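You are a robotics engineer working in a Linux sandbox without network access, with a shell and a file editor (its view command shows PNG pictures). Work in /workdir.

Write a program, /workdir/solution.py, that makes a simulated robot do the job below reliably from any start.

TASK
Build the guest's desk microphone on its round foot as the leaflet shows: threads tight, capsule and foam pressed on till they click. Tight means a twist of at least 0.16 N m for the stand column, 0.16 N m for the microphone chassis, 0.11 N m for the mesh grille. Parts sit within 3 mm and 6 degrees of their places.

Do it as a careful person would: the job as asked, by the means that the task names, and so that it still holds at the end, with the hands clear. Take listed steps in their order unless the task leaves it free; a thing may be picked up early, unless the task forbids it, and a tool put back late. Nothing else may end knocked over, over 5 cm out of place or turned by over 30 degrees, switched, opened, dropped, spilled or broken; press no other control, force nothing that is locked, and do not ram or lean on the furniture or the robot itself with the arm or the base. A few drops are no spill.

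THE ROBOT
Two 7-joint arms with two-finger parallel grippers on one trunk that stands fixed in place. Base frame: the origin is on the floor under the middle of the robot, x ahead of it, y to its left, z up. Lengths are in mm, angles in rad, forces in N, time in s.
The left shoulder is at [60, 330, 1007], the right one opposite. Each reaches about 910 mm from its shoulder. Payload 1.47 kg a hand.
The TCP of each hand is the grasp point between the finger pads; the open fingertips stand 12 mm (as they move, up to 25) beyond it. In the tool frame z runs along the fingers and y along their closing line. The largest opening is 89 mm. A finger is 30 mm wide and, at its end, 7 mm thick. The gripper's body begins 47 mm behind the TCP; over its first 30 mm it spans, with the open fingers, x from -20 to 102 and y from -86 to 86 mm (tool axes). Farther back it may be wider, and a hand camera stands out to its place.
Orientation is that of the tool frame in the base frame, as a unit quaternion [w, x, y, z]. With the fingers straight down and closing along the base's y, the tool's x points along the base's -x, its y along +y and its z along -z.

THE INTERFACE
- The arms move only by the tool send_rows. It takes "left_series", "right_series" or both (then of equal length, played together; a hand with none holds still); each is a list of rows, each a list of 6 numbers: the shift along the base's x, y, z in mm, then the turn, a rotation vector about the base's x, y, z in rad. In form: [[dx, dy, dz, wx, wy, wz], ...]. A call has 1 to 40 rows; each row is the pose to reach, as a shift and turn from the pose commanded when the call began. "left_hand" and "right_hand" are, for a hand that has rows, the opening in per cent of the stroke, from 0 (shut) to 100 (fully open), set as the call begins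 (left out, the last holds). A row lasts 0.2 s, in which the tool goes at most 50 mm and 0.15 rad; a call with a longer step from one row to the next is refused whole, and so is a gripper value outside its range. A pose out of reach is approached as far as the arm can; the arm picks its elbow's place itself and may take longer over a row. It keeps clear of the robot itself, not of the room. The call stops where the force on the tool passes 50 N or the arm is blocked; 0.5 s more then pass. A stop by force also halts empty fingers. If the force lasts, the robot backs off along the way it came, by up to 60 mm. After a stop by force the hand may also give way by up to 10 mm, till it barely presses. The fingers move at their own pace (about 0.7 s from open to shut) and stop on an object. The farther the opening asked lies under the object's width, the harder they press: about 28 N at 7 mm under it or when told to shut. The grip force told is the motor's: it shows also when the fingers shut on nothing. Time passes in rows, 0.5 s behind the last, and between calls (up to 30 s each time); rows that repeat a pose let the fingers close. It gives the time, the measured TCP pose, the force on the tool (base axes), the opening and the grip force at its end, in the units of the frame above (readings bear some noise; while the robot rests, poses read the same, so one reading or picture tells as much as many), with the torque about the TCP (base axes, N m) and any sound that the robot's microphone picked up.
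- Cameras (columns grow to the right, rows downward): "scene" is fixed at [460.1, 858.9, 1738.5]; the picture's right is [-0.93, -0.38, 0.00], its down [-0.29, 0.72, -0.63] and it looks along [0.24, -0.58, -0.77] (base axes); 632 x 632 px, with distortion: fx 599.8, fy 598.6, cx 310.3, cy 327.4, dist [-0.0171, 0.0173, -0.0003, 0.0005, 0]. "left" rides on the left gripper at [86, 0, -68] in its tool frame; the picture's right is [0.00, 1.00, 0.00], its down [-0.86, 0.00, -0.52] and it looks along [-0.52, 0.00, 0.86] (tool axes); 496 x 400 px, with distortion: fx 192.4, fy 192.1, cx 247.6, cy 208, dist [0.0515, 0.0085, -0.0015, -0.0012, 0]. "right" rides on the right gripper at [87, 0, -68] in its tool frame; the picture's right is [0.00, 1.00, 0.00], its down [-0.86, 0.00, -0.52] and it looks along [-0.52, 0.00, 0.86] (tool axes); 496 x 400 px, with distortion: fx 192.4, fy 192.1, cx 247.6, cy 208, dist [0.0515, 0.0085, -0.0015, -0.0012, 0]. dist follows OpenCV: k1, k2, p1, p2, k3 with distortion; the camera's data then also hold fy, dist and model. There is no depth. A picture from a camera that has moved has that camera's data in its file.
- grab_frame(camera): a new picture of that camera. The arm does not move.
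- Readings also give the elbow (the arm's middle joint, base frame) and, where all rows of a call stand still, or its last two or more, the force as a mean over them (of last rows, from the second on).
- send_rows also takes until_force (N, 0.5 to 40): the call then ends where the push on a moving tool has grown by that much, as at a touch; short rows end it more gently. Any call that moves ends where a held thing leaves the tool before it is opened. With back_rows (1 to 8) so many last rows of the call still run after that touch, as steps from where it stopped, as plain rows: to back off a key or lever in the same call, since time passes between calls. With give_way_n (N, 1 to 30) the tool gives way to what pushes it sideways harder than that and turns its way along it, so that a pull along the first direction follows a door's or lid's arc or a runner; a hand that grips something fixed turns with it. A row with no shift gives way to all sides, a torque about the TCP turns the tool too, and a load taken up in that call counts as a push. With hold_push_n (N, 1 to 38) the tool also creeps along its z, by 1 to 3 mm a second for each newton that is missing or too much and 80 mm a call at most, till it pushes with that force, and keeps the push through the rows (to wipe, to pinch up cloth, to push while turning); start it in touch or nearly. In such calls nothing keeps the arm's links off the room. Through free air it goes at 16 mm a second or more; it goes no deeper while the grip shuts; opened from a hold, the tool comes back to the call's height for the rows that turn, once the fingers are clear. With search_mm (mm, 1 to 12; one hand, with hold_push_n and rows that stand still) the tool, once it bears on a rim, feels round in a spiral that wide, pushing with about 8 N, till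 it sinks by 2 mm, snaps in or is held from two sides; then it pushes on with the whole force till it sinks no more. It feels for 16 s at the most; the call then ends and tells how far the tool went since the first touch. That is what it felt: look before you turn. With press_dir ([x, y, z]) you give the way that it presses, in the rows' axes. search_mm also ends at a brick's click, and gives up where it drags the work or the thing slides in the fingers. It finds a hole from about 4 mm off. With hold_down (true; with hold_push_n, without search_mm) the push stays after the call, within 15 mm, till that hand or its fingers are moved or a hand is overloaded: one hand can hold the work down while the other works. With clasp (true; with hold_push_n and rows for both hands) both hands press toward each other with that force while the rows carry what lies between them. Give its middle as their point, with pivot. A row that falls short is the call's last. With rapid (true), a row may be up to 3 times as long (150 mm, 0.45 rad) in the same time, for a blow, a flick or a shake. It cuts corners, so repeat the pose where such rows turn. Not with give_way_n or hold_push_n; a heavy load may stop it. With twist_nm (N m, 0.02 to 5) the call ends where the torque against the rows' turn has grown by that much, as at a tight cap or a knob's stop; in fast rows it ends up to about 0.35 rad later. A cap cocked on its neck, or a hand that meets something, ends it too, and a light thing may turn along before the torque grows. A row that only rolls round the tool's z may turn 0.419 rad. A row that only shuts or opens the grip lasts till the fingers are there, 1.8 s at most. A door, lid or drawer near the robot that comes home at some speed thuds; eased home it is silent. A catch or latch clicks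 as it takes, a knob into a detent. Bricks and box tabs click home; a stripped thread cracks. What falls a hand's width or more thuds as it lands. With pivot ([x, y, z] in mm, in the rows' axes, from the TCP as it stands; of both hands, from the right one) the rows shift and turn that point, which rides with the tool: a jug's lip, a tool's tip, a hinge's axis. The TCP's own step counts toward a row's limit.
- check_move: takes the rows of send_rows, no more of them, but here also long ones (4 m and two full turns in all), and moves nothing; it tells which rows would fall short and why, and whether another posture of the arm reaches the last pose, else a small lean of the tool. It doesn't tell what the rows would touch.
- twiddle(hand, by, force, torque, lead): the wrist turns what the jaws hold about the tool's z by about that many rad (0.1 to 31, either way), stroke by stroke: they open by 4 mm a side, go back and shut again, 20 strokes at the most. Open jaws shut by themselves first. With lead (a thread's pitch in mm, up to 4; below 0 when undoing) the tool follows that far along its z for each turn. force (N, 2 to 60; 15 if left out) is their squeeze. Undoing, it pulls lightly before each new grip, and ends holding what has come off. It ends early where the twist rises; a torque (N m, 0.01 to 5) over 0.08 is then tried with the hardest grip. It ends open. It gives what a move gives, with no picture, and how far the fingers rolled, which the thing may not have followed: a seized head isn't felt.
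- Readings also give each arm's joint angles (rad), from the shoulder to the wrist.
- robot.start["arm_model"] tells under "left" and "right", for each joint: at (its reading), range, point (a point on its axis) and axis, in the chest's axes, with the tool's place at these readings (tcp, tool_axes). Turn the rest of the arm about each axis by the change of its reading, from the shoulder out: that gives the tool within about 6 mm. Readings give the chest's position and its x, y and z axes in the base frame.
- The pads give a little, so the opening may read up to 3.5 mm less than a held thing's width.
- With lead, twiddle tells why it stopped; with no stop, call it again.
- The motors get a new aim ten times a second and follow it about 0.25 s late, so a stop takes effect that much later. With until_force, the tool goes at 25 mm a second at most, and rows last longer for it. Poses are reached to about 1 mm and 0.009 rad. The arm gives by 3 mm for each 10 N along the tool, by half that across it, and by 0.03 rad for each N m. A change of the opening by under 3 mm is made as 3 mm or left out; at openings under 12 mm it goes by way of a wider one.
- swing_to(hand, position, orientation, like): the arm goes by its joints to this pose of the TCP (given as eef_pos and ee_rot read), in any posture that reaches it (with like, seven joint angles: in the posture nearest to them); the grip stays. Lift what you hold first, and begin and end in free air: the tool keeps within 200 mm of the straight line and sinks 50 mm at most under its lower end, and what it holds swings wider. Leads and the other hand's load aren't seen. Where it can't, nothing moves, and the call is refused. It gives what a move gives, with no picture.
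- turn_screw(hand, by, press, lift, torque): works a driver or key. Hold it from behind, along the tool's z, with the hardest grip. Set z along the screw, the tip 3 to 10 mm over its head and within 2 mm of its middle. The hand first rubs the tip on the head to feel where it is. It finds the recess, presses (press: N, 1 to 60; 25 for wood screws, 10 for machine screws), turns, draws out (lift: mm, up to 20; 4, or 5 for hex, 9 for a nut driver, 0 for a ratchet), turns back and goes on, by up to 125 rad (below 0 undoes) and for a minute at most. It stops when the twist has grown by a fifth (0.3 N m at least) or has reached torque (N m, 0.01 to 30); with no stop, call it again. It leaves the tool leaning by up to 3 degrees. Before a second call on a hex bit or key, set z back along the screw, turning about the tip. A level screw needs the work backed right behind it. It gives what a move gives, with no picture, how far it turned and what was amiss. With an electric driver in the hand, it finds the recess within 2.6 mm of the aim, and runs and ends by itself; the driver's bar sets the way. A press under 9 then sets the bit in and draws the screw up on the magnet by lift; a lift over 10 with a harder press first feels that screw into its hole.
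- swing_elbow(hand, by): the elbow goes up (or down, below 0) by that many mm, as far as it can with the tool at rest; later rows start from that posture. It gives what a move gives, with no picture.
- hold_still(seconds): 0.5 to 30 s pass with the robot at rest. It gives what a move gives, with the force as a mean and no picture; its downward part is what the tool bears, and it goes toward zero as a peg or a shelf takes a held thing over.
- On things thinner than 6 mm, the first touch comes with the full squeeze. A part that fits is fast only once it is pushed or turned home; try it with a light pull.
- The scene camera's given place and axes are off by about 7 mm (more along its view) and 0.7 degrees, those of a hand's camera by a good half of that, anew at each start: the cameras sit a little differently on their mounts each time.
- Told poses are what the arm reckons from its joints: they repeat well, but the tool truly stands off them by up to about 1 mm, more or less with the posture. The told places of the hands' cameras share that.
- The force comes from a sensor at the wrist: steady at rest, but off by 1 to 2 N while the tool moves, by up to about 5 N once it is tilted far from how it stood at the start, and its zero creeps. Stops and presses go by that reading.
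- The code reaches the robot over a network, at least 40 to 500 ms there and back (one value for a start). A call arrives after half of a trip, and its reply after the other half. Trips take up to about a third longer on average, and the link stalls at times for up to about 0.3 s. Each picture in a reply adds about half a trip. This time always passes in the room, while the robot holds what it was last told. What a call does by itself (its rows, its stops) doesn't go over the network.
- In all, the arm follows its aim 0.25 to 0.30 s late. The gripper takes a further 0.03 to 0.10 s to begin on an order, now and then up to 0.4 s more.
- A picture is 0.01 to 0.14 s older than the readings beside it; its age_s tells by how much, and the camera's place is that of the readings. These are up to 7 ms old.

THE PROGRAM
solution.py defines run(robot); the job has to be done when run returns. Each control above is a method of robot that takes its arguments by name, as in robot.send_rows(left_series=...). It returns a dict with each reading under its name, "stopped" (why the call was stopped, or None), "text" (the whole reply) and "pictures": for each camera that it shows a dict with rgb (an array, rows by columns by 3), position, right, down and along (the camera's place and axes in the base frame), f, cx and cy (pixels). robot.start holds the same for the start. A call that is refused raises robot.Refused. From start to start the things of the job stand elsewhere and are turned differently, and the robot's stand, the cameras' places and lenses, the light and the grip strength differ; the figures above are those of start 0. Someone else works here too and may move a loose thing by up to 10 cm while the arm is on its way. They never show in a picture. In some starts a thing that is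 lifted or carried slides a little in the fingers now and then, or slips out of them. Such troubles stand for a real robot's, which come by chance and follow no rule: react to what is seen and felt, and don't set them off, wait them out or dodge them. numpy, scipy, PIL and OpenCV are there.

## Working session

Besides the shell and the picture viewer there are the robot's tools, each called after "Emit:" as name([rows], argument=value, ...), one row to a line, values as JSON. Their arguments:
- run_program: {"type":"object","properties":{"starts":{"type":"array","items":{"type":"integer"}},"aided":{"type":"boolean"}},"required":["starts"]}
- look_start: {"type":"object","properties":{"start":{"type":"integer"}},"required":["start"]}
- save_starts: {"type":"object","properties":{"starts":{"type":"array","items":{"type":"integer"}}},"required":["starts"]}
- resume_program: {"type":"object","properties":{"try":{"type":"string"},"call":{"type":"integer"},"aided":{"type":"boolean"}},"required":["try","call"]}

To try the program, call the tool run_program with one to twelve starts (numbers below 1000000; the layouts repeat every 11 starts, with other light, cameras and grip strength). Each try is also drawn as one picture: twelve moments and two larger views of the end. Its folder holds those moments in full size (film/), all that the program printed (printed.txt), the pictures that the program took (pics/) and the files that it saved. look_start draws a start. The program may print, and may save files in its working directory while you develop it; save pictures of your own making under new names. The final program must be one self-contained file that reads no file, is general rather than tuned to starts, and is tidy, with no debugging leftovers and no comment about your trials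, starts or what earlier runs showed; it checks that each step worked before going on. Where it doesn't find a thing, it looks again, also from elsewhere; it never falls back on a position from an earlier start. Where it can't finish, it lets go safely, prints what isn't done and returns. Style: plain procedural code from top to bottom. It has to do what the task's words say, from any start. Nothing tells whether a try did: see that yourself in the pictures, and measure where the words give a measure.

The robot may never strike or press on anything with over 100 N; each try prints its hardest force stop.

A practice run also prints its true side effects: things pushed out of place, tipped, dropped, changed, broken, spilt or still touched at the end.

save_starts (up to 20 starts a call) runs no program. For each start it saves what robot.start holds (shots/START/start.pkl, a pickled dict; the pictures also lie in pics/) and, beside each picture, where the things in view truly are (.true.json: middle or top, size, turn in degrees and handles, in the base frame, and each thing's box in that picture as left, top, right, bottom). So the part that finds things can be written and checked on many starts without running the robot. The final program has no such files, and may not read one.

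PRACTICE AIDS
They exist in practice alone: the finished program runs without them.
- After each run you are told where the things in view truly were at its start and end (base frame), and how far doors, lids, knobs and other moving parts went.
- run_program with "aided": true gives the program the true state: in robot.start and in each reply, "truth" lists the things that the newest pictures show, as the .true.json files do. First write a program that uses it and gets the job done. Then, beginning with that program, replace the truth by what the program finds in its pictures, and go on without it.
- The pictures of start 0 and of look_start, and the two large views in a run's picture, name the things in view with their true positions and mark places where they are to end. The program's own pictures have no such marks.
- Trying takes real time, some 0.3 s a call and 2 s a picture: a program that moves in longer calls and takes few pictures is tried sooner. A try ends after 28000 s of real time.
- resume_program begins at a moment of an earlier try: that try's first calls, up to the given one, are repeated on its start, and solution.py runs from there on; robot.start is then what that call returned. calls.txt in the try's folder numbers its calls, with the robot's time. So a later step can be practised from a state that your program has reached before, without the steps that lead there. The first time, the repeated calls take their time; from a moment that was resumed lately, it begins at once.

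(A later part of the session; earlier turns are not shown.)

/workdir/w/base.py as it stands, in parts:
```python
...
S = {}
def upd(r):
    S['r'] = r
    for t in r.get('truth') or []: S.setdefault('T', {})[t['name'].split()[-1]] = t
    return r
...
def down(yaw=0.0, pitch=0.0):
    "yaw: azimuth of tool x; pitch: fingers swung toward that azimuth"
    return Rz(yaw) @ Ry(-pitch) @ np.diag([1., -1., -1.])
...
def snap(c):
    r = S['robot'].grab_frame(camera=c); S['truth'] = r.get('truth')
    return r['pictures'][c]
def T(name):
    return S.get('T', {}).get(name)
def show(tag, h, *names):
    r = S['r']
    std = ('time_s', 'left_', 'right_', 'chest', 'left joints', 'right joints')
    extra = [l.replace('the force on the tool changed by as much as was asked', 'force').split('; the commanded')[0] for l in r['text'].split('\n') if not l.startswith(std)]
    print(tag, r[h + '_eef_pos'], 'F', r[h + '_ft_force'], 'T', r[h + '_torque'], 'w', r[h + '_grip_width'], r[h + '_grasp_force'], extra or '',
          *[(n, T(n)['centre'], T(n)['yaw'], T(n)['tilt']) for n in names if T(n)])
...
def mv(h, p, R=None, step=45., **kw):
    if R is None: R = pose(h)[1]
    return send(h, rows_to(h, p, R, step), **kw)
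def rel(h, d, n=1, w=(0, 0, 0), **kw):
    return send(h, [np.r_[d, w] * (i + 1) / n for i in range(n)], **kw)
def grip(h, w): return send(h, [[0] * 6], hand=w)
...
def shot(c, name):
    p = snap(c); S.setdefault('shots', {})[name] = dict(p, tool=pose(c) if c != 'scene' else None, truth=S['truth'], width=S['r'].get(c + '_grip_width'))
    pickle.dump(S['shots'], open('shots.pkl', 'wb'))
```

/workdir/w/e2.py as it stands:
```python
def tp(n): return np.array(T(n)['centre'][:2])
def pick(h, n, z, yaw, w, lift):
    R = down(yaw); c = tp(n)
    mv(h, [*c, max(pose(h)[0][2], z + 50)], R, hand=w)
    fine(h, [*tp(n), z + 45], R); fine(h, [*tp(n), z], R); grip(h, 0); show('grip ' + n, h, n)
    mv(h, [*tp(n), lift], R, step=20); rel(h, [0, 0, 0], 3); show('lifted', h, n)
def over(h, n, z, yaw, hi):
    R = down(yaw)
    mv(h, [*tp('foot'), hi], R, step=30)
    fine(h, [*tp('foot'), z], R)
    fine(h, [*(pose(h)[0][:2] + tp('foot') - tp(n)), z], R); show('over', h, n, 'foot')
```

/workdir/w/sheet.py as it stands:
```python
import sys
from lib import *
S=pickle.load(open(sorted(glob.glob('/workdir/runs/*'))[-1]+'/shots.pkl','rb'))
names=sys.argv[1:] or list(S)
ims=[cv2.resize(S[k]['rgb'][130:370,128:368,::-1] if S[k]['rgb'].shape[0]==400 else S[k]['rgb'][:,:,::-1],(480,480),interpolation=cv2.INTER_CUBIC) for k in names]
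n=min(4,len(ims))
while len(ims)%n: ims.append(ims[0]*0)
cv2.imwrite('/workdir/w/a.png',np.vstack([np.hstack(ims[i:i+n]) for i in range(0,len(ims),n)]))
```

View /workdir/w/a.png

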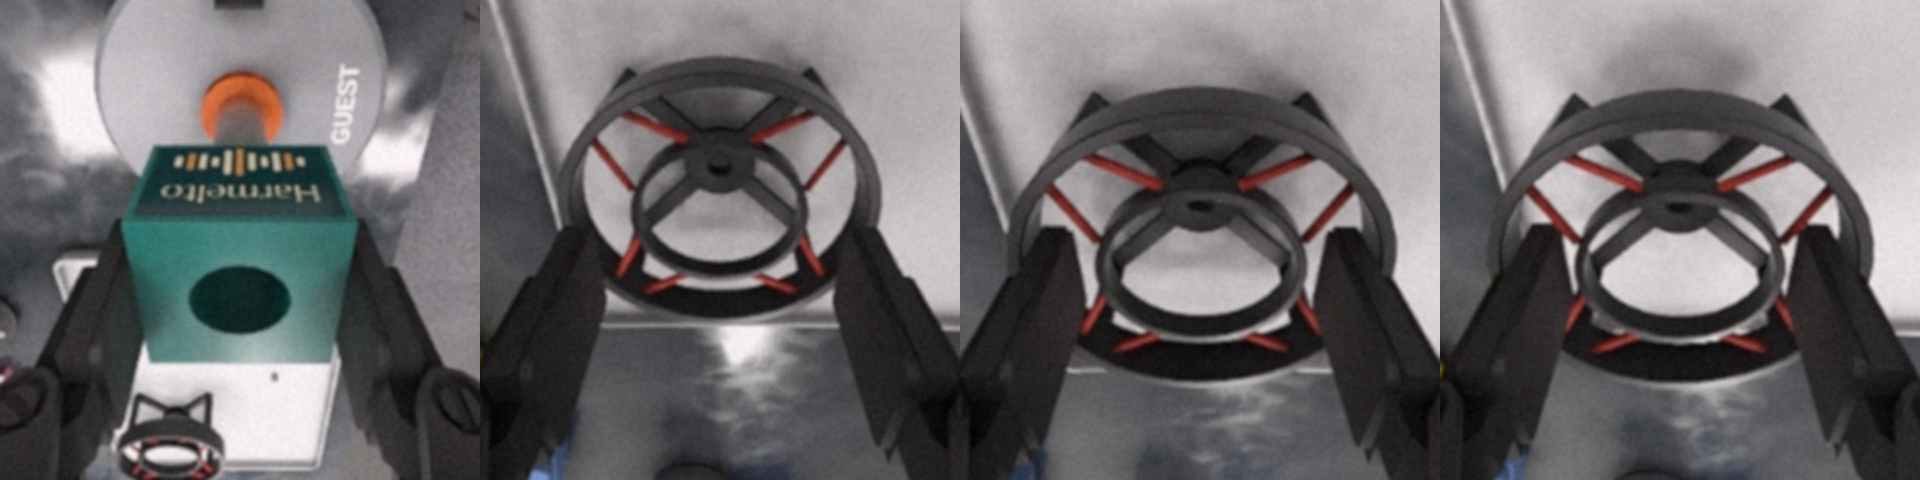

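```bash
cd /workdir
cat > w/e1.py <<'E'
def run(robot):
    S['robot'] = robot; upd(robot.start)
    h = 'left'; R = down(-1.59)
    S['T'].setdefault('foot', dict(centre=[535, 33, 0], yaw=0, tilt=0))
    grip(h, 14)
    rel(h, [1.5, 1.5, -27], 14, until_force=3); show('in', h, 'mount')
    grip(h, 36); show('grip', h, 'mount'); rel(h, [0, 0, 20], 4); show('lift', h, 'mount'); shot(h, 'm2')
    mv(h, [600, 380, 900], R); mv(h, [460, 380, 920], R); mv(h, [460, 100, 925], R)
    over(h, 'mount', 920, -1.59, 925); shot(h, 'm3')
    rel(h, [0, 0, -35], 30, until_force=4); show('down', h, 'mount', 'foot')
    grip(h, 14); rel(h, [0, 0, 50], 3); show('left', h, 'mount'); shot(h, 'm4')
    mv(h, [430, 100, 950], R); mv(h, [400, 400, 1000], R)
    h = 'right'; snap('scene'); rel(h, [0, 0, 0])
    pick(h, 'chassis', 835, np.radians(-6), 65, 985)
    over(h, 'chassis', 975, 0, 985); shot(h, 'c0')
    rel(h, [0, 0, -55], 30, until_force=4); show('down', h, 'chassis', 'mount'); shot(h, 'c1')
    for i in range(9):
        grip(h, 56); rel(h, [0, 0, 0], 8, w=(0, 0, np.pi)) if i else None
        grip(h, 0)
        r = rel(h, [0, 0, -.7 if i else -.3], 24, w=(0, 0, -np.pi if i else -np.pi / 2), twist_nm=.1); show('turn', h, 'chassis', 'mount')
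        if r['stopped']: break
    for i in range(10):
        r = rel(h, [0, 0, 0], 1, w=(0, 0, -.03)); show('t', h, 'chassis', 'column')
        if abs(r['right_torque'][2]) > .3: break
    grip(h, 56); rel(h, [0, 0, 50], 2); shot(h, 'c2')
E
cat w/base.py w/e2.py w/e1.py > solution.py
```

```text
(no output)
```

Emit:
resume_program(try="009_start7", call=105, aided=true)

```text
start 7: the program ran to its end; ended at 405 s after 90 calls; force stops 0; side effects: none; picture: runs/010_start7/film.png
truly, at the start (base frame, mm): damper ring middle [506.0, 204.0, 759.0], turned -91.0 degrees; logo cube middle [508.0, 414.0, 772.0], turned -91.0 degrees; shock mount middle [602.0, 373.0, 775.0], turned -91.0 degrees; preamp board middle [508.0, -350.0, 781.0], turned -96.0 degrees; body sleeve middle [517.0, -250.0, 786.0], turned -96.0 degrees; pop screen middle [620.0, 196.0, 868.0], turned -91.0 degrees; stand column middle [507.0, 309.0, 795.0], turned -91.0 degrees; microphone chassis middle [527.0, -151.0, 798.0], turned -96.0 degrees; microphone capsule middle [627.0, -161.0, 769.0], turned -96.0 degrees; mesh grille middle [616.0, -260.0, 779.0], turned -96.0 degrees; foam windscreen middle [606.0, -360.0, 781.0], turned -96.0 degrees; microphone parts tray middle [567.0, -255.0, 758.0], turned -96.0 degrees; stand parts tray middle [562.0, 313.0, 762.0], turned -91.0 degrees; round stand foot middle [620.0, 50.0, 772.0], turned -90.0 degrees; host boom swivel middle [764.0, -137.0, 847.0], turned to -0.0 degrees (shut 0.0, open 40.0); guest boom swivel middle [754.0, 221.0, 847.0], turned to -0.0 degrees (shut 0.0, open 40.0)
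truly, at the end (base frame, mm): damper ring middle [535.0, 34.0, 775.0], turned -91.0 degrees; logo cube middle [536.0, 32.0, 798.0], turned -91.0 degrees; shock mount middle [536.0, 32.0, 863.0], turned -127.0 degrees; body sleeve middle [517.0, -250.0, 786.0], turned -96.0 degrees; pop screen middle [621.0, 197.0, 868.0], turned -91.0 degrees; stand column middle [535.0, 33.0, 821.0], turned -103.0 degrees; microphone chassis middle [535.0, 33.0, 894.0], turned 163.0 degrees; microphone capsule middle [627.0, -161.0, 769.0], turned -96.0 degrees; round stand foot middle [535.0, 33.0, 772.0], turned -90.0 degrees; stand parts tray middle [562.0, 313.0, 762.0], turned -91.0 degrees; host boom swivel middle [764.0, -137.0, 847.0], turned to -0.0 degrees (shut 0.0, open 40.0); guest boom swivel middle [754.0, 221.0, 847.0], turned to -0.0 degrees (shut 0.0, open 40.0); index card middle [780.0, 50.0, 750.0], its own corners [[739.0, 111.0, 750.0], [745.0, -16.0, 750.0], [821.0, -12.0, 750.0], [815.0, 115.0, 750.0]], 100% lying open; microphone parts tray middle [567.0, -255.0, 758.0], turned -96.0 degrees; dial middle [630.0, 680.0, 798.0], turned to 0.0 degrees (shut 0.0, open 355.0); kitchen timer middle [630.0, 680.0, 767.0], turned -80.0 degrees
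truly, parts that move: host boom swivel turns from 0 (shut) to 40 (open) degrees: -0 at the start, -0 to -0 on the way, -0 at the end; guest boom swivel turns from 0 (shut) to 40 (open) degrees: -0 at the start, -0 to -0 on the way, -0 at the end; music fader slides from 0 (shut) to 60 (open) mm: 0 at the start, 0 to 0 on the way, 0 at the end; dial turns from 0 (shut) to 355 (open) degrees: 0 at the start, 0 to 0 on the way, 0 at the end
 T [0.0, 0.0, 0.02] w 38.9 26.7  ('chassis', [535.0, 33.0, 896.0], 180.0, 0) ('mount', [535.0, 32.0, 863.0], -123.0, 0)
turn [535.4, 32.2, 940.4] F [-2.4, 1.7, -0.3] T [0.03, 0.05, 0.03] w 38.9 27.3  ('chassis', [535.0, 33.0, 896.0], 0.0, 0) ('mount', [536.0, 32.0, 863.0], -123.0, 0)
turn [535.4, 32.6, 940.1] F [-2.5, 1.3, -0.1] T [-0.02, -0.01, 0.02] w 38.9 27.1  ('chassis', [535.0, 33.0, 895.0], 180.0, 0) ('mount', [536.0, 32.0, 863.0], -123.0, 0)
turn [535.4, 32.1, 939.1] F [-2.7, -0.7, 1.2] T [-0.16, 0.18, 0.03] w 38.9 27.5  ('chassis', [535.0, 33.0, 895.0], -1.0, 0) ('mount', [536.0, 32.0, 863.0], -123.0, 0)
turn [535.5, 32.4, 938.6] F [-0.8, 0.9, 0.1] T [0.02, 0.03, 0.02] w 38.9 26.7 ['stopped in row 24 (right hand): the torque grew by the amount asked'] ('chassis', [535.0, 33.0, 894.0], 179.0, 0) ('mount', [536.0, 32.0, 863.0], -123.0, 0)
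t [535.5, 32.4, 938.6] F [-0.2, 0.6, -0.3] T [-0.04, 0.03, 0.09] w 38.9 26.7  ('chassis', [535.0, 33.0, 894.0], 178.0, 0) ('column', [535.0, 33.0, 821.0], -101.0, 0)
t [535.5, 32.4, 938.6] F [0.3, 0.3, -0.3] T [0.0, 0.08, 0.1] w 38.9 26.7  ('chassis', [535.0, 33.0, 894.0], 176.0, 0) ('column', [535.0, 33.0, 821.0], -101.0, 0)
t [535.5, 32.4, 938.6] F [0.2, 0.1, -0.2] T [0.02, 0.06, 0.14] w 38.9 27.0  ('chassis', [535.0, 33.0, 894.0], 175.0, 0) ('column', [535.0, 33.0, 821.0], -101.0, 0)
t [535.5, 32.4, 938.6] F [0.2, 0.1, -0.2] T [0.01, 0.05, 0.11] w 38.9 26.8  ('chassis', [535.0, 33.0, 894.0], 173.0, 0) ('column', [535.0, 33.0, 821.0], -101.0, 0)
t [535.5, 32.3, 938.6] F [0.4, -0.2, -0.3] T [0.03, 0.06, 0.12] w 38.9 26.8  ('chassis', [535.0, 33.0, 894.0], 171.0, 0) ('column', [535.0, 33.0, 821.0], -101.0, 0)
t [535.5, 32.3, 938.6] F [0.6, -0.2, -0.1] T [0.01, 0.06, 0.15] w 38.9 26.4  ('chassis', [535.0, 33.0, 894.0], 169.0, 0) ('column', [535.0, 33.0, 821.0], -101.0, 0)
t [535.5, 32.3, 938.6] F [0.4, -0.3, -0.2] T [0.01, 0.05, 0.19] w 38.9 26.7  ('chassis', [535.0, 33.0, 894.0], 168.0, 0) ('column', [535.0, 33.0, 821.0], -101.0, 0)
t [535.5, 32.3, 938.5] F [0.3, 0.0, -0.1] T [0.0, 0.05, 0.2] w 38.9 27.0  ('chassis', [535.0, 33.0, 894.0], 166.0, 0) ('column', [535.0, 33.0, 821.0], -101.0, 0)
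t [535.5, 32.3, 938.5] F [0.4, -0.2, -0.1] T [0.03, 0.04, 0.24] w 38.9 26.7  ('chassis', [535.0, 33.0, 894.0], 164.0, 0) ('column', [535.0, 33.0, 821.0], -102.0, 0)
t [535.5, 32.3, 938.5] F [0.5, -0.3, -0.2] T [0.0, 0.06, 0.35] w 38.9 26.7  ('chassis', [535.0, 33.0, 894.0], 163.0, 0) ('column', [535.0, 33.0, 821.0], -102.0, 0)
```

```bash
cd /workdir/w; python3 sheet.py; head -n 14 ../runs/010_start7/printed.txt; grep grab ../runs/010_start7/calls.txt | tr '\n' ';'
```

```text
in [603.8, 375.0, 802.8] F [0.3, 0.1, 0.2] T [-0.02, 0.03, 0.0] w 14.5 0.0  ('mount', [602.0, 373.0, 775.0], -91.0, 0)
grip [603.8, 375.0, 802.8] F [0.2, -0.4, -0.3] T [0.02, 0.04, -0.01] w 36.3 0.0  ('mount', [604.0, 374.0, 776.0], -91.0, 1)
lift [603.3, 375.1, 822.5] F [-0.4, -0.1, -0.6] T [0.03, -0.06, -0.01] w 36.3 0.0  ('mount', [603.0, 374.0, 795.0], -91.0, 1)
over [535.2, 33.4, 919.4] F [0.1, 0.3, -0.7] T [-0.04, 0.01, 0.0] w 36.3 0.2  ('mount', [536.0, 32.0, 892.0], -91.0, 2) ('foot', [535.0, 33.0, 772.0], -90.0, 0)
down [535.4, 33.0, 889.5] F [0.5, 0.2, 0.2] T [-0.01, 0.02, 0.0] w 35.2 0.1 ['stopped in row 30 (left hand): force'] ('mount', [535.0, 32.0, 863.0], -92.0, 1) ('foot', [535.0, 33.0, 772.0], -90.0, 0)
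left [534.7, 33.7, 940.1] F [-0.4, 0.2, 0.3] T [-0.02, -0.04, -0.01] w 14.0 0.1  ('mount', [535.0, 33.0, 863.0], -92.0, 0)
grip chassis [527.1, -151.6, 835.5] F [0.3, 0.1, 0.0] T [-0.02, 0.04, 0.0] w 38.9 26.5  ('chassis', [527.0, -151.0, 798.0], -96.0, 0)
lifted [526.6, -150.8, 984.3] F [0.4, -0.2, -1.4] T [0.03, 0.05, 0.0] w 38.9 26.9  ('chassis', [526.0, -150.0, 947.0], -96.0, 1)
over [536.3, 32.2, 975.1] F [0.2, -0.1, -1.3] T [0.02, 0.02, 0.0] w 38.9 26.6  ('chassis', [536.0, 33.0, 938.0], -90.0, 1) ('foot', [535.0, 33.0, 772.0], -90.0, 0)
down [536.8, 32.5, 942.9] F [0.3, 0.2, 0.5] T [-0.02, 0.02, 0.01] w 38.9 26.8 ['stopped in row 21 (right hand): force'] ('chassis', [536.0, 33.0, 906.0], -90.0, 1) ('mount', [535.0, 33.0, 863.0], -92.0, 0)
turn [535.5, 32.5, 942.3] F [-1.1, 0.4, 0.0] T [0.06, 0.08, 0.0] w 38.9 26.1  ('chassis', [535.0, 21.0, 901.0], -179.0, 16) ('mount', [535.0, 32.0, 863.0], -123.0, 0)
turn [535.1, 32.1, 942.2] F [-4.5, -0.5, 0.6] T [0.0, 0.06, 0.02] w 38.9 27.0  ('chassis', [535.0, 33.0, 897.0], 0.0, 0) ('mount', [535.0, 32.0, 863.0], -123.0, 0)
turn [535.3, 32.3, 941.1] F [-4.1, -0.9, 0.8] T [0.0, 0.0, 0.02] w 38.9 26.7  ('chassis', [535.0, 33.0, 896.0], 180.0, 0) ('mount', [535.0, 32.0, 863.0], -123.0, 0)
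turn [535.4, 32.2, 940.4] F [-2.4, 1.7, -0.3] T [0.03, 0.05, 0.03] w 38.9 27.3  ('chassis', [535.0, 33.0, 896.0], 0.0, 0) ('mount', [536.0, 32.0, 863.0], -123.0, 0)
31 42.2 s grab_frame;57 75.5 s grab_frame;94 227.6 s grab_frame;105 247.5 s grab_frame;110 255.5 s grab_frame;123 272.8 s grab_frame;127 282.4 s grab_frame;130 287.0 s grab_frame;153 313.5 s grab_frame;155 318.6 s grab_frame;195 405.2 s grab_frame;
```

View /workdir/w/a.png

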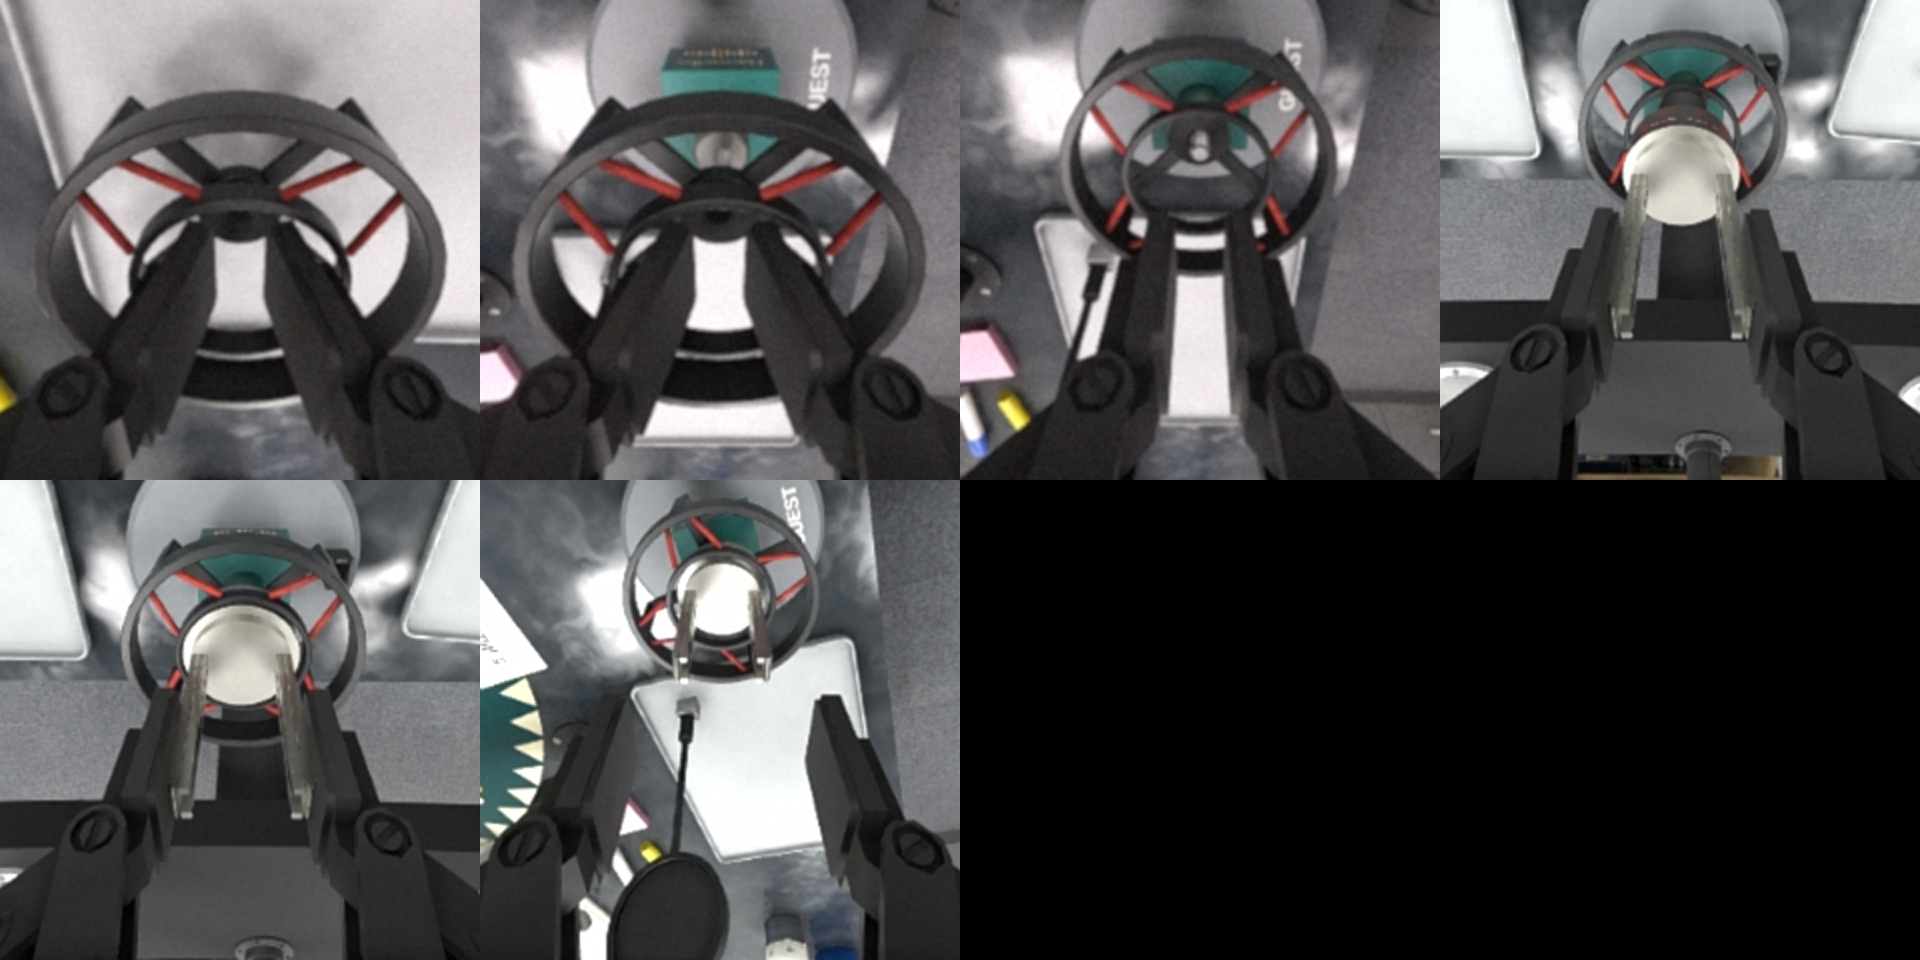

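```bash
cd /workdir
cat > w/e1.py <<'E'
def run(robot):
    S['robot'] = robot; upd(robot.start)
    h = 'right'
    cy = np.radians(T('chassis')['yaw']); print(S['r']['right_joint angles'])
    mv(h, [520, -300, 990], down(-1.67)); snap(h); rel(h, [0, 0, 0])
    pick(h, 'board', 818, np.radians(-96), 25, 1015)
    over(h, 'board', 1008, cy - 1.5 * np.pi, 1015); shot(h, 'b0')
    rel(h, [0, 0, -43], 20, until_force=4); show('down', h, 'board'); 
    grip(h, 20); show('let', h, 'board');  rel(h, [0, 0, 30], 2); shot(h, 'b1')
    mv(h, [520, -250, 995], down(0))
    pick(h, 'sleeve', 820, 0, 70, 1015)
    over(h, 'sleeve', 1010, 0, 1015); shot(h, 's0')
    rel(h, [0, 0, -75], 30, until_force=4); show('down', h, 'sleeve', 'board'); 
    grip(h, 62); rel(h, [0, 0, 40], 2); show('let', h, 'sleeve'); shot(h, 's1')
E
cat w/base.py w/e2.py w/e1.py > solution.py
```

```text
(no output)
```

Emit:
resume_program(try="010_start7", call=195, aided=true)

```text
start 7: the program ran to its end; ended at 475 s after 51 calls; force stops 0; side effects: none; picture: runs/011_start7/film.png
truly, at the start (base frame, mm): damper ring middle [506.0, 204.0, 759.0], turned -91.0 degrees; logo cube middle [508.0, 414.0, 772.0], turned -91.0 degrees; shock mount middle [602.0, 373.0, 775.0], turned -91.0 degrees; preamp board middle [508.0, -350.0, 781.0], turned -96.0 degrees; body sleeve middle [517.0, -250.0, 786.0], turned -96.0 degrees; pop screen middle [620.0, 196.0, 868.0], turned -91.0 degrees; stand column middle [507.0, 309.0, 795.0], turned -91.0 degrees; microphone chassis middle [527.0, -151.0, 798.0], turned -96.0 degrees; microphone capsule middle [627.0, -161.0, 769.0], turned -96.0 degrees; mesh grille middle [616.0, -260.0, 779.0], turned -96.0 degrees; foam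 windscreen middle [606.0, -360.0, 781.0], turned -96.0 degrees; microphone parts tray middle [567.0, -255.0, 758.0], turned -96.0 degrees; stand parts tray middle [562.0, 313.0, 762.0], turned -91.0 degrees; round stand foot middle [620.0, 50.0, 772.0], turned -90.0 degrees; host boom swivel middle [764.0, -137.0, 847.0], turned to -0.0 degrees (shut 0.0, open 40.0); guest boom swivel middle [754.0, 221.0, 847.0], turned to -0.0 degrees (shut 0.0, open 40.0)
truly, at the end (base frame, mm): damper ring middle [535.0, 34.0, 775.0], turned -91.0 degrees; logo cube middle [536.0, 32.0, 798.0], turned -91.0 degrees; shock mount middle [536.0, 33.0, 863.0], turned -96.0 degrees; preamp board middle [536.0, 39.0, 902.0], turned -20.0 degrees; body sleeve middle [535.0, 34.0, 902.0], turned -95.0 degrees; pop screen middle [621.0, 197.0, 868.0], turned -91.0 degrees; stand column middle [535.0, 33.0, 821.0], turned -103.0 degrees; microphone chassis middle [535.0, 33.0, 894.0], turned -110.0 degrees; microphone capsule middle [627.0, -161.0, 769.0], turned -96.0 degrees; mesh grille middle [617.0, -260.0, 779.0], turned -96.0 degrees; round stand foot middle [535.0, 33.0, 772.0], turned -90.0 degrees; stand parts tray middle [562.0, 313.0, 762.0], turned -91.0 degrees; guest boom swivel middle [754.0, 221.0, 847.0], turned to -0.0 degrees (shut 0.0, open 40.0); index card middle [780.0, 50.0, 750.0], its own corners [[739.0, 111.0, 750.0], [745.0, -16.0, 750.0], [821.0, -12.0, 750.0], [815.0, 115.0, 750.0]], 100% lying open; microphone parts tray middle [567.0, -255.0, 758.0], turned -96.0 degrees; dial middle [630.0, 680.0, 798.0], turned to 0.0 degrees (shut 0.0, open 355.0)
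truly, parts that move: host boom swivel turns from 0 (shut) to 40 (open) degrees: -0 at the start, -0 to -0 on the way, -0 at the end; guest boom swivel turns from 0 (shut) to 40 (open) degrees: -0 at the start, -0 to -0 on the way, -0 at the end; dial turns from 0 (shut) to 355 (open) degrees: 0 at the start, 0 to 0 on the way, 0 at the end; music fader slides from 0 (shut) to 60 (open) mm: 0 at the start, 0 to 0 on the way, 0 at the end
[0.194, 0.51, 0.625, 1.403, -0.304, 1.328, 1.185]
grip board [507.5, -349.9, 818.3] F [-2.2, 0.4, 0.3] T [0.0, 0.19, -0.03] w 2.3 23.6  ('board', [508.0, -350.0, 781.0], -96.0, 1)
lifted [508.7, -350.3, 1015.3] F [0.4, 0.1, -0.3] T [-0.01, 0.06, 0.01] w 2.3 23.6  ('board', [509.0, -349.0, 978.0], -96.0, 1)
over [535.1, 32.4, 1007.9] F [0.3, 0.2, -0.3] T [-0.01, 0.05, 0.01] w 2.3 23.5  ('board', [535.0, 33.0, 971.0], -20.0, 0) ('foot', [535.0, 33.0, 772.0], -90.0, 0)
down [534.8, 32.3, 965.1] F [0.6, 0.0, 0.0] T [0.02, 0.08, 0.01] w 2.3 23.6  ('board', [535.0, 33.0, 928.0], -20.0, 0)
let [534.7, 32.7, 965.0] F [0.3, 0.3, -0.2] T [-0.04, 0.05, 0.01] w 20.0 0.1  ('board', [536.0, 39.0, 902.0], -20.0, 13)
grip sleeve [517.4, -249.7, 820.4] F [0.5, 0.0, -0.2] T [-0.02, 0.0, 0.0] w 47.6 27.0  ('sleeve', [517.0, -249.0, 786.0], -96.0, 1)
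lifted [516.5, -249.2, 1015.1] F [0.2, 0.3, -0.9] T [-0.03, 0.03, 0.0] w 47.6 27.1  ('sleeve', [516.0, -248.0, 981.0], -95.0, 0)
over [536.3, 32.4, 1009.8] F [0.4, 0.2, -0.8] T [-0.02, 0.06, 0.01] w 47.6 26.3  ('sleeve', [535.0, 33.0, 976.0], -95.0, 1) ('foot', [535.0, 33.0, 772.0], -90.0, 0)
down [536.6, 32.7, 936.2] F [0.1, 0.5, 0.8] T [0.01, -0.02, 0.02] w 47.6 27.0  ('sleeve', [535.0, 33.0, 902.0], -95.0, 1) ('board', [536.0, 39.0, 902.0], -20.0, 13)
let [536.4, 32.6, 974.5] F [0.4, 0.0, -0.5] T [0.0, 0.06, 0.0] w 62.1 0.0  ('sleeve', [535.0, 34.0, 902.0], -95.0, 0)
```

```bash
cd /workdir/w; python3 sheet.py; grep grab $(ls -d ../runs/* | tail -1)/calls.txt | tail -n 5| tr '\n' ';'
```

```text
197 408.2 s grab_frame;218 433.1 s grab_frame;222 440.6 s grab_frame;242 466.0 s grab_frame;246 475.2 s grab_frame;
```

View /workdir/w/a.png

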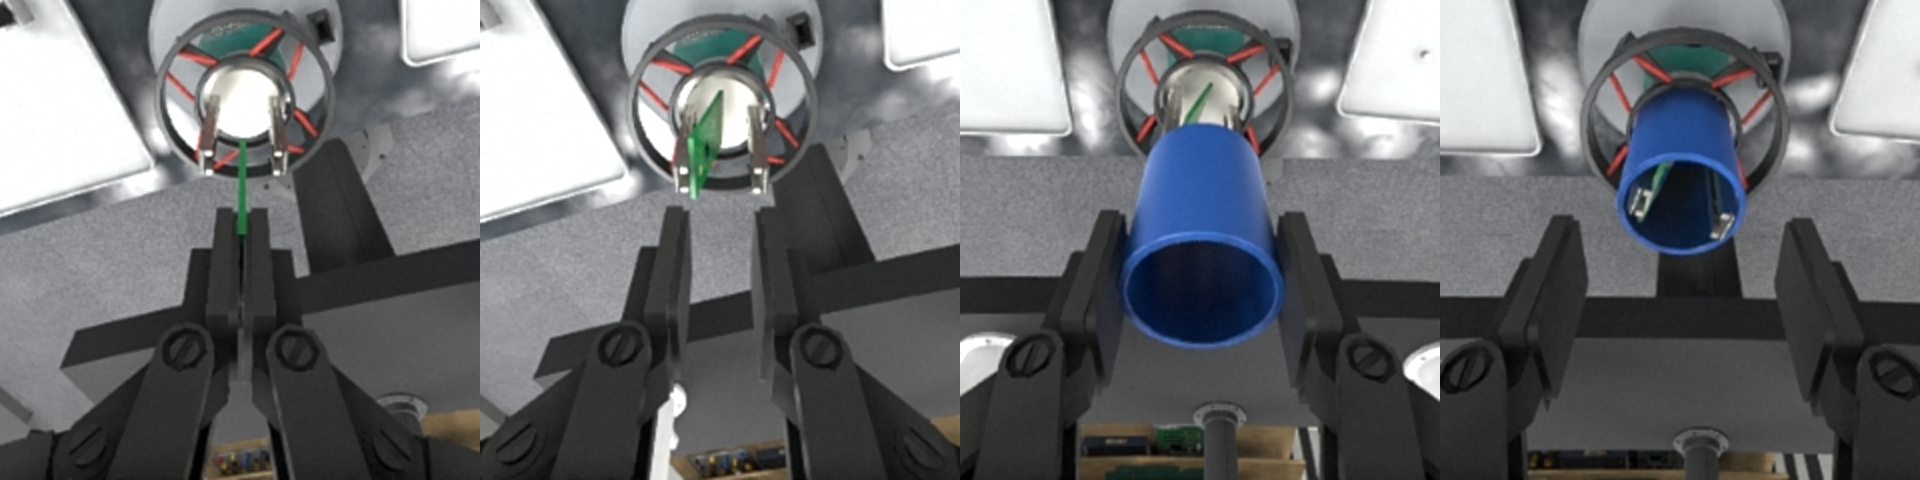

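```bash
cd /workdir; sed -i 's/cy - 1.5 \* np.pi/cy % np.pi - np.pi/' w/e1.py; cat >> w/e1.py <<'E'
    mv(h, [600, -160, 980], down(-1.57))
    pick(h, 'capsule', 796, -1.57, 50, 1000)
    over(h, 'capsule', 990, -1.57, 1000); shot(h, 'c0')
    rel(h, [0, 0, -25], 25, until_force=3); show('down', h, 'capsule')
    for i in range(12):
        r = rel(h, [0, 0, -1.5], 2); show('p', h, 'capsule')
        if r[h + '_ft_force'][2] > 26: break
    grip(h, 50); rel(h, [0, 0, 40], 2); show('let', h, 'capsule'); shot(h, 'c1')
    mv(h, [600, -250, 1000], down(0))
    pick(h, 'grille', 802, 0, 70, 1025)
    over(h, 'grille', 1020, 0, 1025); shot(h, 'g0')
    rel(h, [0, 0, -45], 25, until_force=3); show('down', h, 'grille')
    upd(robot.twiddle(hand=h, by=25., force=25, torque=.16, lead=1.)); show('tw', h, 'grille', 'sleeve', 'chassis')
    rel(h, [0, 0, 40], 2); shot(h, 'g1'); print(S['r']['right_joint angles'])
E
cat w/base.py w/e2.py w/e1.py > solution.py
```

```text
(no output)
```

Emit:
resume_program(try="010_start7", call=195, aided=true)

```text
start 7: the program ran to its end; ended at 581 s after 111 calls; force stops 0; side effects: none; picture: runs/012_start7/film.png
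truly, at the start (base frame, mm): damper ring middle [506.0, 204.0, 759.0], turned -91.0 degrees; logo cube middle [508.0, 414.0, 772.0], turned -91.0 degrees; shock mount middle [602.0, 373.0, 775.0], turned -91.0 degrees; preamp board middle [508.0, -350.0, 781.0], turned -96.0 degrees; body sleeve middle [517.0, -250.0, 786.0], turned -96.0 degrees; pop screen middle [620.0, 196.0, 868.0], turned -91.0 degrees; stand column middle [507.0, 309.0, 795.0], turned -91.0 degrees; microphone chassis middle [527.0, -151.0, 798.0], turned -96.0 degrees; microphone capsule middle [627.0, -161.0, 769.0], turned -96.0 degrees; mesh grille middle [616.0, -260.0, 779.0], turned -96.0 degrees; foam windscreen middle [606.0, -360.0, 781.0], turned -96.0 degrees; microphone parts tray middle [567.0, -255.0, 758.0], turned -96.0 degrees; stand parts tray middle [562.0, 313.0, 762.0], turned -91.0 degrees; round stand foot middle [620.0, 50.0, 772.0], turned -90.0 degrees; host boom swivel middle [764.0, -137.0, 847.0], turned to -0.0 degrees (shut 0.0, open 40.0); guest boom swivel middle [754.0, 221.0, 847.0], turned to -0.0 degrees (shut 0.0, open 40.0)
truly, at the end (base frame, mm): damper ring middle [535.0, 34.0, 775.0], turned -91.0 degrees; logo cube middle [536.0, 32.0, 798.0], turned -91.0 degrees; shock mount middle [536.0, 33.0, 863.0], turned -96.0 degrees; preamp board middle [536.0, 34.0, 903.0], turned -110.0 degrees; body sleeve middle [535.0, 33.0, 902.0], turned -96.0 degrees; pop screen middle [621.0, 197.0, 868.0], turned -91.0 degrees; stand column middle [535.0, 33.0, 821.0], turned -103.0 degrees; microphone chassis middle [535.0, 33.0, 894.0], turned -110.0 degrees; microphone capsule middle [535.0, 33.0, 947.0], turned -96.0 degrees; mesh grille middle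 [488.0, 189.0, 779.0], turned 149.0 degrees; foam windscreen middle [607.0, -360.0, 781.0], turned -96.0 degrees; stand parts tray middle [562.0, 313.0, 762.0], turned -91.0 degrees; round stand foot middle [535.0, 33.0, 772.0], turned -90.0 degrees; guest boom swivel middle [754.0, 221.0, 847.0], turned to -0.0 degrees (shut 0.0, open 40.0); index card middle [780.0, 50.0, 750.0], its own corners [[739.0, 111.0, 750.0], [745.0, -16.0, 750.0], [821.0, -12.0, 750.0], [815.0, 115.0, 750.0]], 100% lying open; sticky notes middle [780.0, 335.0, 755.0], turned -84.0 degrees
truly, parts that move: host boom swivel turns from 0 (shut) to 40 (open) degrees: -0 at the start, -0 to -0 on the way, -0 at the end; guest boom swivel turns from 0 (shut) to 40 (open) degrees: -0 at the start, -0 to -0 on the way, -0 at the end; dial turns from 0 (shut) to 355 (open) degrees: 0 at the start, 0 to 0 on the way, 0 at the end; host boom arm turns from 0 (shut) to 45 (open) degrees: -0 at the start, -0 to -0 on the way, -0 at the end
5.7] F [-0.4, -0.5, 5.2] T [-0.07, 0.09, 0.01] w 31.5 26.9  ('capsule', [535.0, 33.0, 948.0], -95.0, 0)
p [535.5, 32.5, 975.7] F [-0.8, -0.9, 6.4] T [-0.06, 0.1, 0.01] w 31.5 27.1  ('capsule', [535.0, 33.0, 948.0], -95.0, 0)
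p [535.4, 32.5, 975.6] F [-0.1, 0.0, 8.7] T [-0.07, 0.09, 0.01] w 31.5 27.0  ('capsule', [535.0, 33.0, 948.0], -95.0, 0)
p [535.5, 32.6, 975.6] F [-0.3, -0.3, 10.1] T [-0.09, 0.12, 0.01] w 31.5 27.2  ('capsule', [536.0, 33.0, 948.0], -95.0, 0)
p [535.6, 32.7, 975.5] F [-1.1, -1.4, 12.9] T [-0.06, 0.15, 0.01] w 31.5 27.1  ('capsule', [536.0, 33.0, 948.0], -95.0, 0)
p [535.4, 32.8, 975.6] F [-1.6, -1.8, 14.2] T [-0.11, 0.14, 0.01] w 31.5 26.9  ('capsule', [536.0, 33.0, 948.0], -95.0, 0)
p [535.4, 33.0, 975.5] F [-2.6, -2.4, 16.9] T [-0.13, 0.18, 0.01] w 31.5 26.6  ('capsule', [536.0, 34.0, 948.0], -95.0, 1)
p [535.1, 32.8, 974.4] F [-3.7, -3.4, 17.2] T [-0.13, 0.2, 0.02] w 31.5 26.8 ['heard: snap'] ('capsule', [535.0, 33.0, 947.0], -96.0, 1)
p [535.2, 32.7, 974.4] F [-4.2, -2.9, 18.4] T [-0.11, 0.23, 0.02] w 31.5 26.4  ('capsule', [535.0, 33.0, 947.0], -96.0, 0)
p [535.2, 32.7, 974.3] F [-4.2, -4.2, 21.1] T [-0.12, 0.22, 0.04] w 31.5 27.0  ('capsule', [535.0, 33.0, 947.0], -96.0, 0)
p [535.2, 32.8, 974.1] F [-4.4, -4.5, 22.1] T [-0.14, 0.24, 0.05] w 31.5 26.4  ('capsule', [535.0, 33.0, 947.0], -96.0, 0)
let [535.8, 31.8, 998.1] F [0.2, 0.3, -0.2] T [-0.04, 0.04, 0.01] w 50.4 0.1  ('capsule', [535.0, 33.0, 947.0], -96.0, 0)
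grip grille [617.0, -260.2, 801.9] F [-0.6, -0.3, 1.7] T [0.02, 0.05, 0.02] w 47.6 26.9  ('grille', [617.0, -260.0, 779.0], -96.0, 0)
lifted [616.9, -259.9, 1023.8] F [0.0, 0.3, -0.7] T [-0.04, -0.01, 0.0] w 47.6 26.8  ('grille', [617.0, -260.0, 779.0], -96.0, 0)
over [488.6, 186.3, 1018.6] F [0.3, 0.2, -0.7] T [-0.02, 0.05, 0.0] w 47.6 27.1 ['right hand out of reach, approached as far as the arm can: row 1 (row 1: the arm is stretched; short by 35.0 mm and 0.0 rad)'] ('grille', [617.0, -260.0, 779.0], -96.0, 0) ('foot', [535.0, 33.0, 772.0], -90.0, 0)
down [489.1, 186.8, 973.6] F [0.2, 0.3, -0.3] T [-0.04, 0.03, 0.01] w 47.6 27.0  ('grille', [488.0, 188.0, 951.0], -95.0, 0)
tw [489.5, 186.4, 971.2] F [0.2, 0.5, -0.3] T [-0.06, 0.03, 0.0] w 0.0 20.3 ['heard: thud', 'fingers rolled: 1.92', 'strokes: 2', 'stopped: the grip shut on nothing'] ('grille', [488.0, 189.0, 779.0], 149.0, 0) ('sleeve', [535.0, 33.0, 902.0], -96.0, 0) ('chassis', [535.0, 33.0, 894.0], -110.0, 0)
[0.749, 0.944, 0.44, 0.536, -0.354, 1.703, -0.253]
```

```bash
cd /workdir/w; python3 sheet.py; grep grab $(ls -d ../runs/* | tail -1)/calls.txt | tail -n 9| tr '\n' ';'; head -c -2400 $(ls -d ../runs/* | tail -1)/printed.txt
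```

```text
197 408.2 s grab_frame;220 434.9 s grab_frame;224 442.3 s grab_frame;246 470.9 s grab_frame;250 480.1 s grab_frame;268 503.9 s grab_frame;284 525.1 s grab_frame;302 552.3 s grab_frame;306 580.5 s grab_frame;[0.194, 0.51, 0.625, 1.403, -0.304, 1.328, 1.185]
grip board [507.5, -349.9, 818.3] F [-2.2, 0.4, 0.3] T [0.0, 0.19, -0.03] w 2.3 23.6  ('board', [508.0, -350.0, 781.0], -96.0, 1)
lifted [508.7, -350.3, 1015.3] F [0.4, 0.1, -0.3] T [-0.01, 0.06, 0.01] w 2.3 23.6  ('board', [509.0, -349.0, 978.0], -96.0, 1)
over [534.2, 31.9, 1008.3] F [0.2, 0.3, -0.4] T [-0.03, 0.04, 0.0] w 2.3 22.7  ('board', [534.0, 33.0, 971.0], -110.0, 1) ('foot', [535.0, 33.0, 772.0], -90.0, 0)
down [534.8, 32.0, 964.3] F [1.0, -0.1, 0.4] T [-0.02, 0.0, -0.01] w 2.3 23.7  ('board', [535.0, 33.0, 927.0], -110.0, 1)
let [534.3, 32.4, 965.4] F [0.4, 0.1, 0.2] T [-0.01, 0.07, 0.01] w 20.0 0.1  ('board', [536.0, 34.0, 903.0], -110.0, 0)
grip sleeve [517.0, -250.1, 820.9] F [-0.4, -0.2, 2.4] T [0.02, 0.08, 0.02] w 47.6 26.9  ('sleeve', [518.0, -250.0, 786.0], -96.0, 1)
lifted [517.5, -249.6, 1014.5] F [0.5, 0.0, -1.1] T [0.0, 0.08, 0.01] w 47.6 26.6  ('sleeve', [518.0, -249.0, 980.0], -96.0, 1)
over [535.0, 32.4, 1010.2] F [0.4, 0.5, -0.7] T [-0.06, 0.06, 0.01] w 47.6 26.7  ('sleeve', [535.0, 33.0, 976.0], -96.0, 1) ('foot', [535.0, 33.0, 772.0], -90.0, 0)
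down [535.3, 32.7, 936.6] F [-0.1, -0.4, 1.7] T [-0.01, 0.07, 0.01] w 47.6 26.8  ('sleeve', [535.0, 33.0, 902.0], -96.0, 1) ('board', [536.0, 34.0, 903.0], -110.0, 0)
let [534.9, 32.7, 975.0] F [0.5, 0.6, -0.6] T [-0.08, 0.08, 0.0] w 62.1 0.0  ('sleeve', [535.0, 33.0, 902.0], -96.0, 0)
grip capsule [626.8, -160.9, 796.5] F [0.1, 0.1, -0.3] T [0.01, 0.07, 0.01] w 31.5 27.0  ('capsule', [628.0, -161.0, 769.0], -96.0, 0)
lifted [627.6, -161.3, 999.4] F [0.3, 0.2, -0.6] T [-0.02, 0.05, 0.0] w 31.5 26.6  ('capsule', [628.0, -161.0, 972.0], -96.0, 0)
over [535.1, 32.2, 990.0] F [0.5, 0.2, -0.7] T [-0.02, 0.07, 0.01] w 31.5 27.2  ('capsule', [535.0, 32.0, 963.0], -95.0, 0) ('foot', [535.0, 33.0, 772.0], -90.0, 0)
down [535.3, 32.2, 975.8] F [0.3, 0.2, 0.2] T [0.0, 0.05, 0.0] w 31.5 27.1 ['stopped in row 17 (right hand): force'] ('capsule', [535.0, 33.0, 948.0], -95.0, 0)
p [535.3, 32.3, 975.7] F [0.3, 0.2, 2.0] T [-0.01, 0.06, 0.01] w 31.5 26.7  ('capsule', [535.0, 33.0, 948.0], -95.0, 0)
p [535.4, 32.3, 975.7] F [-0.4, -0.5, 5.2] T [-0.07, 0.09, 0.01] w 31.5 26.9  ('capsule', [535.0, 33.0, 948.0], -95.0,
```

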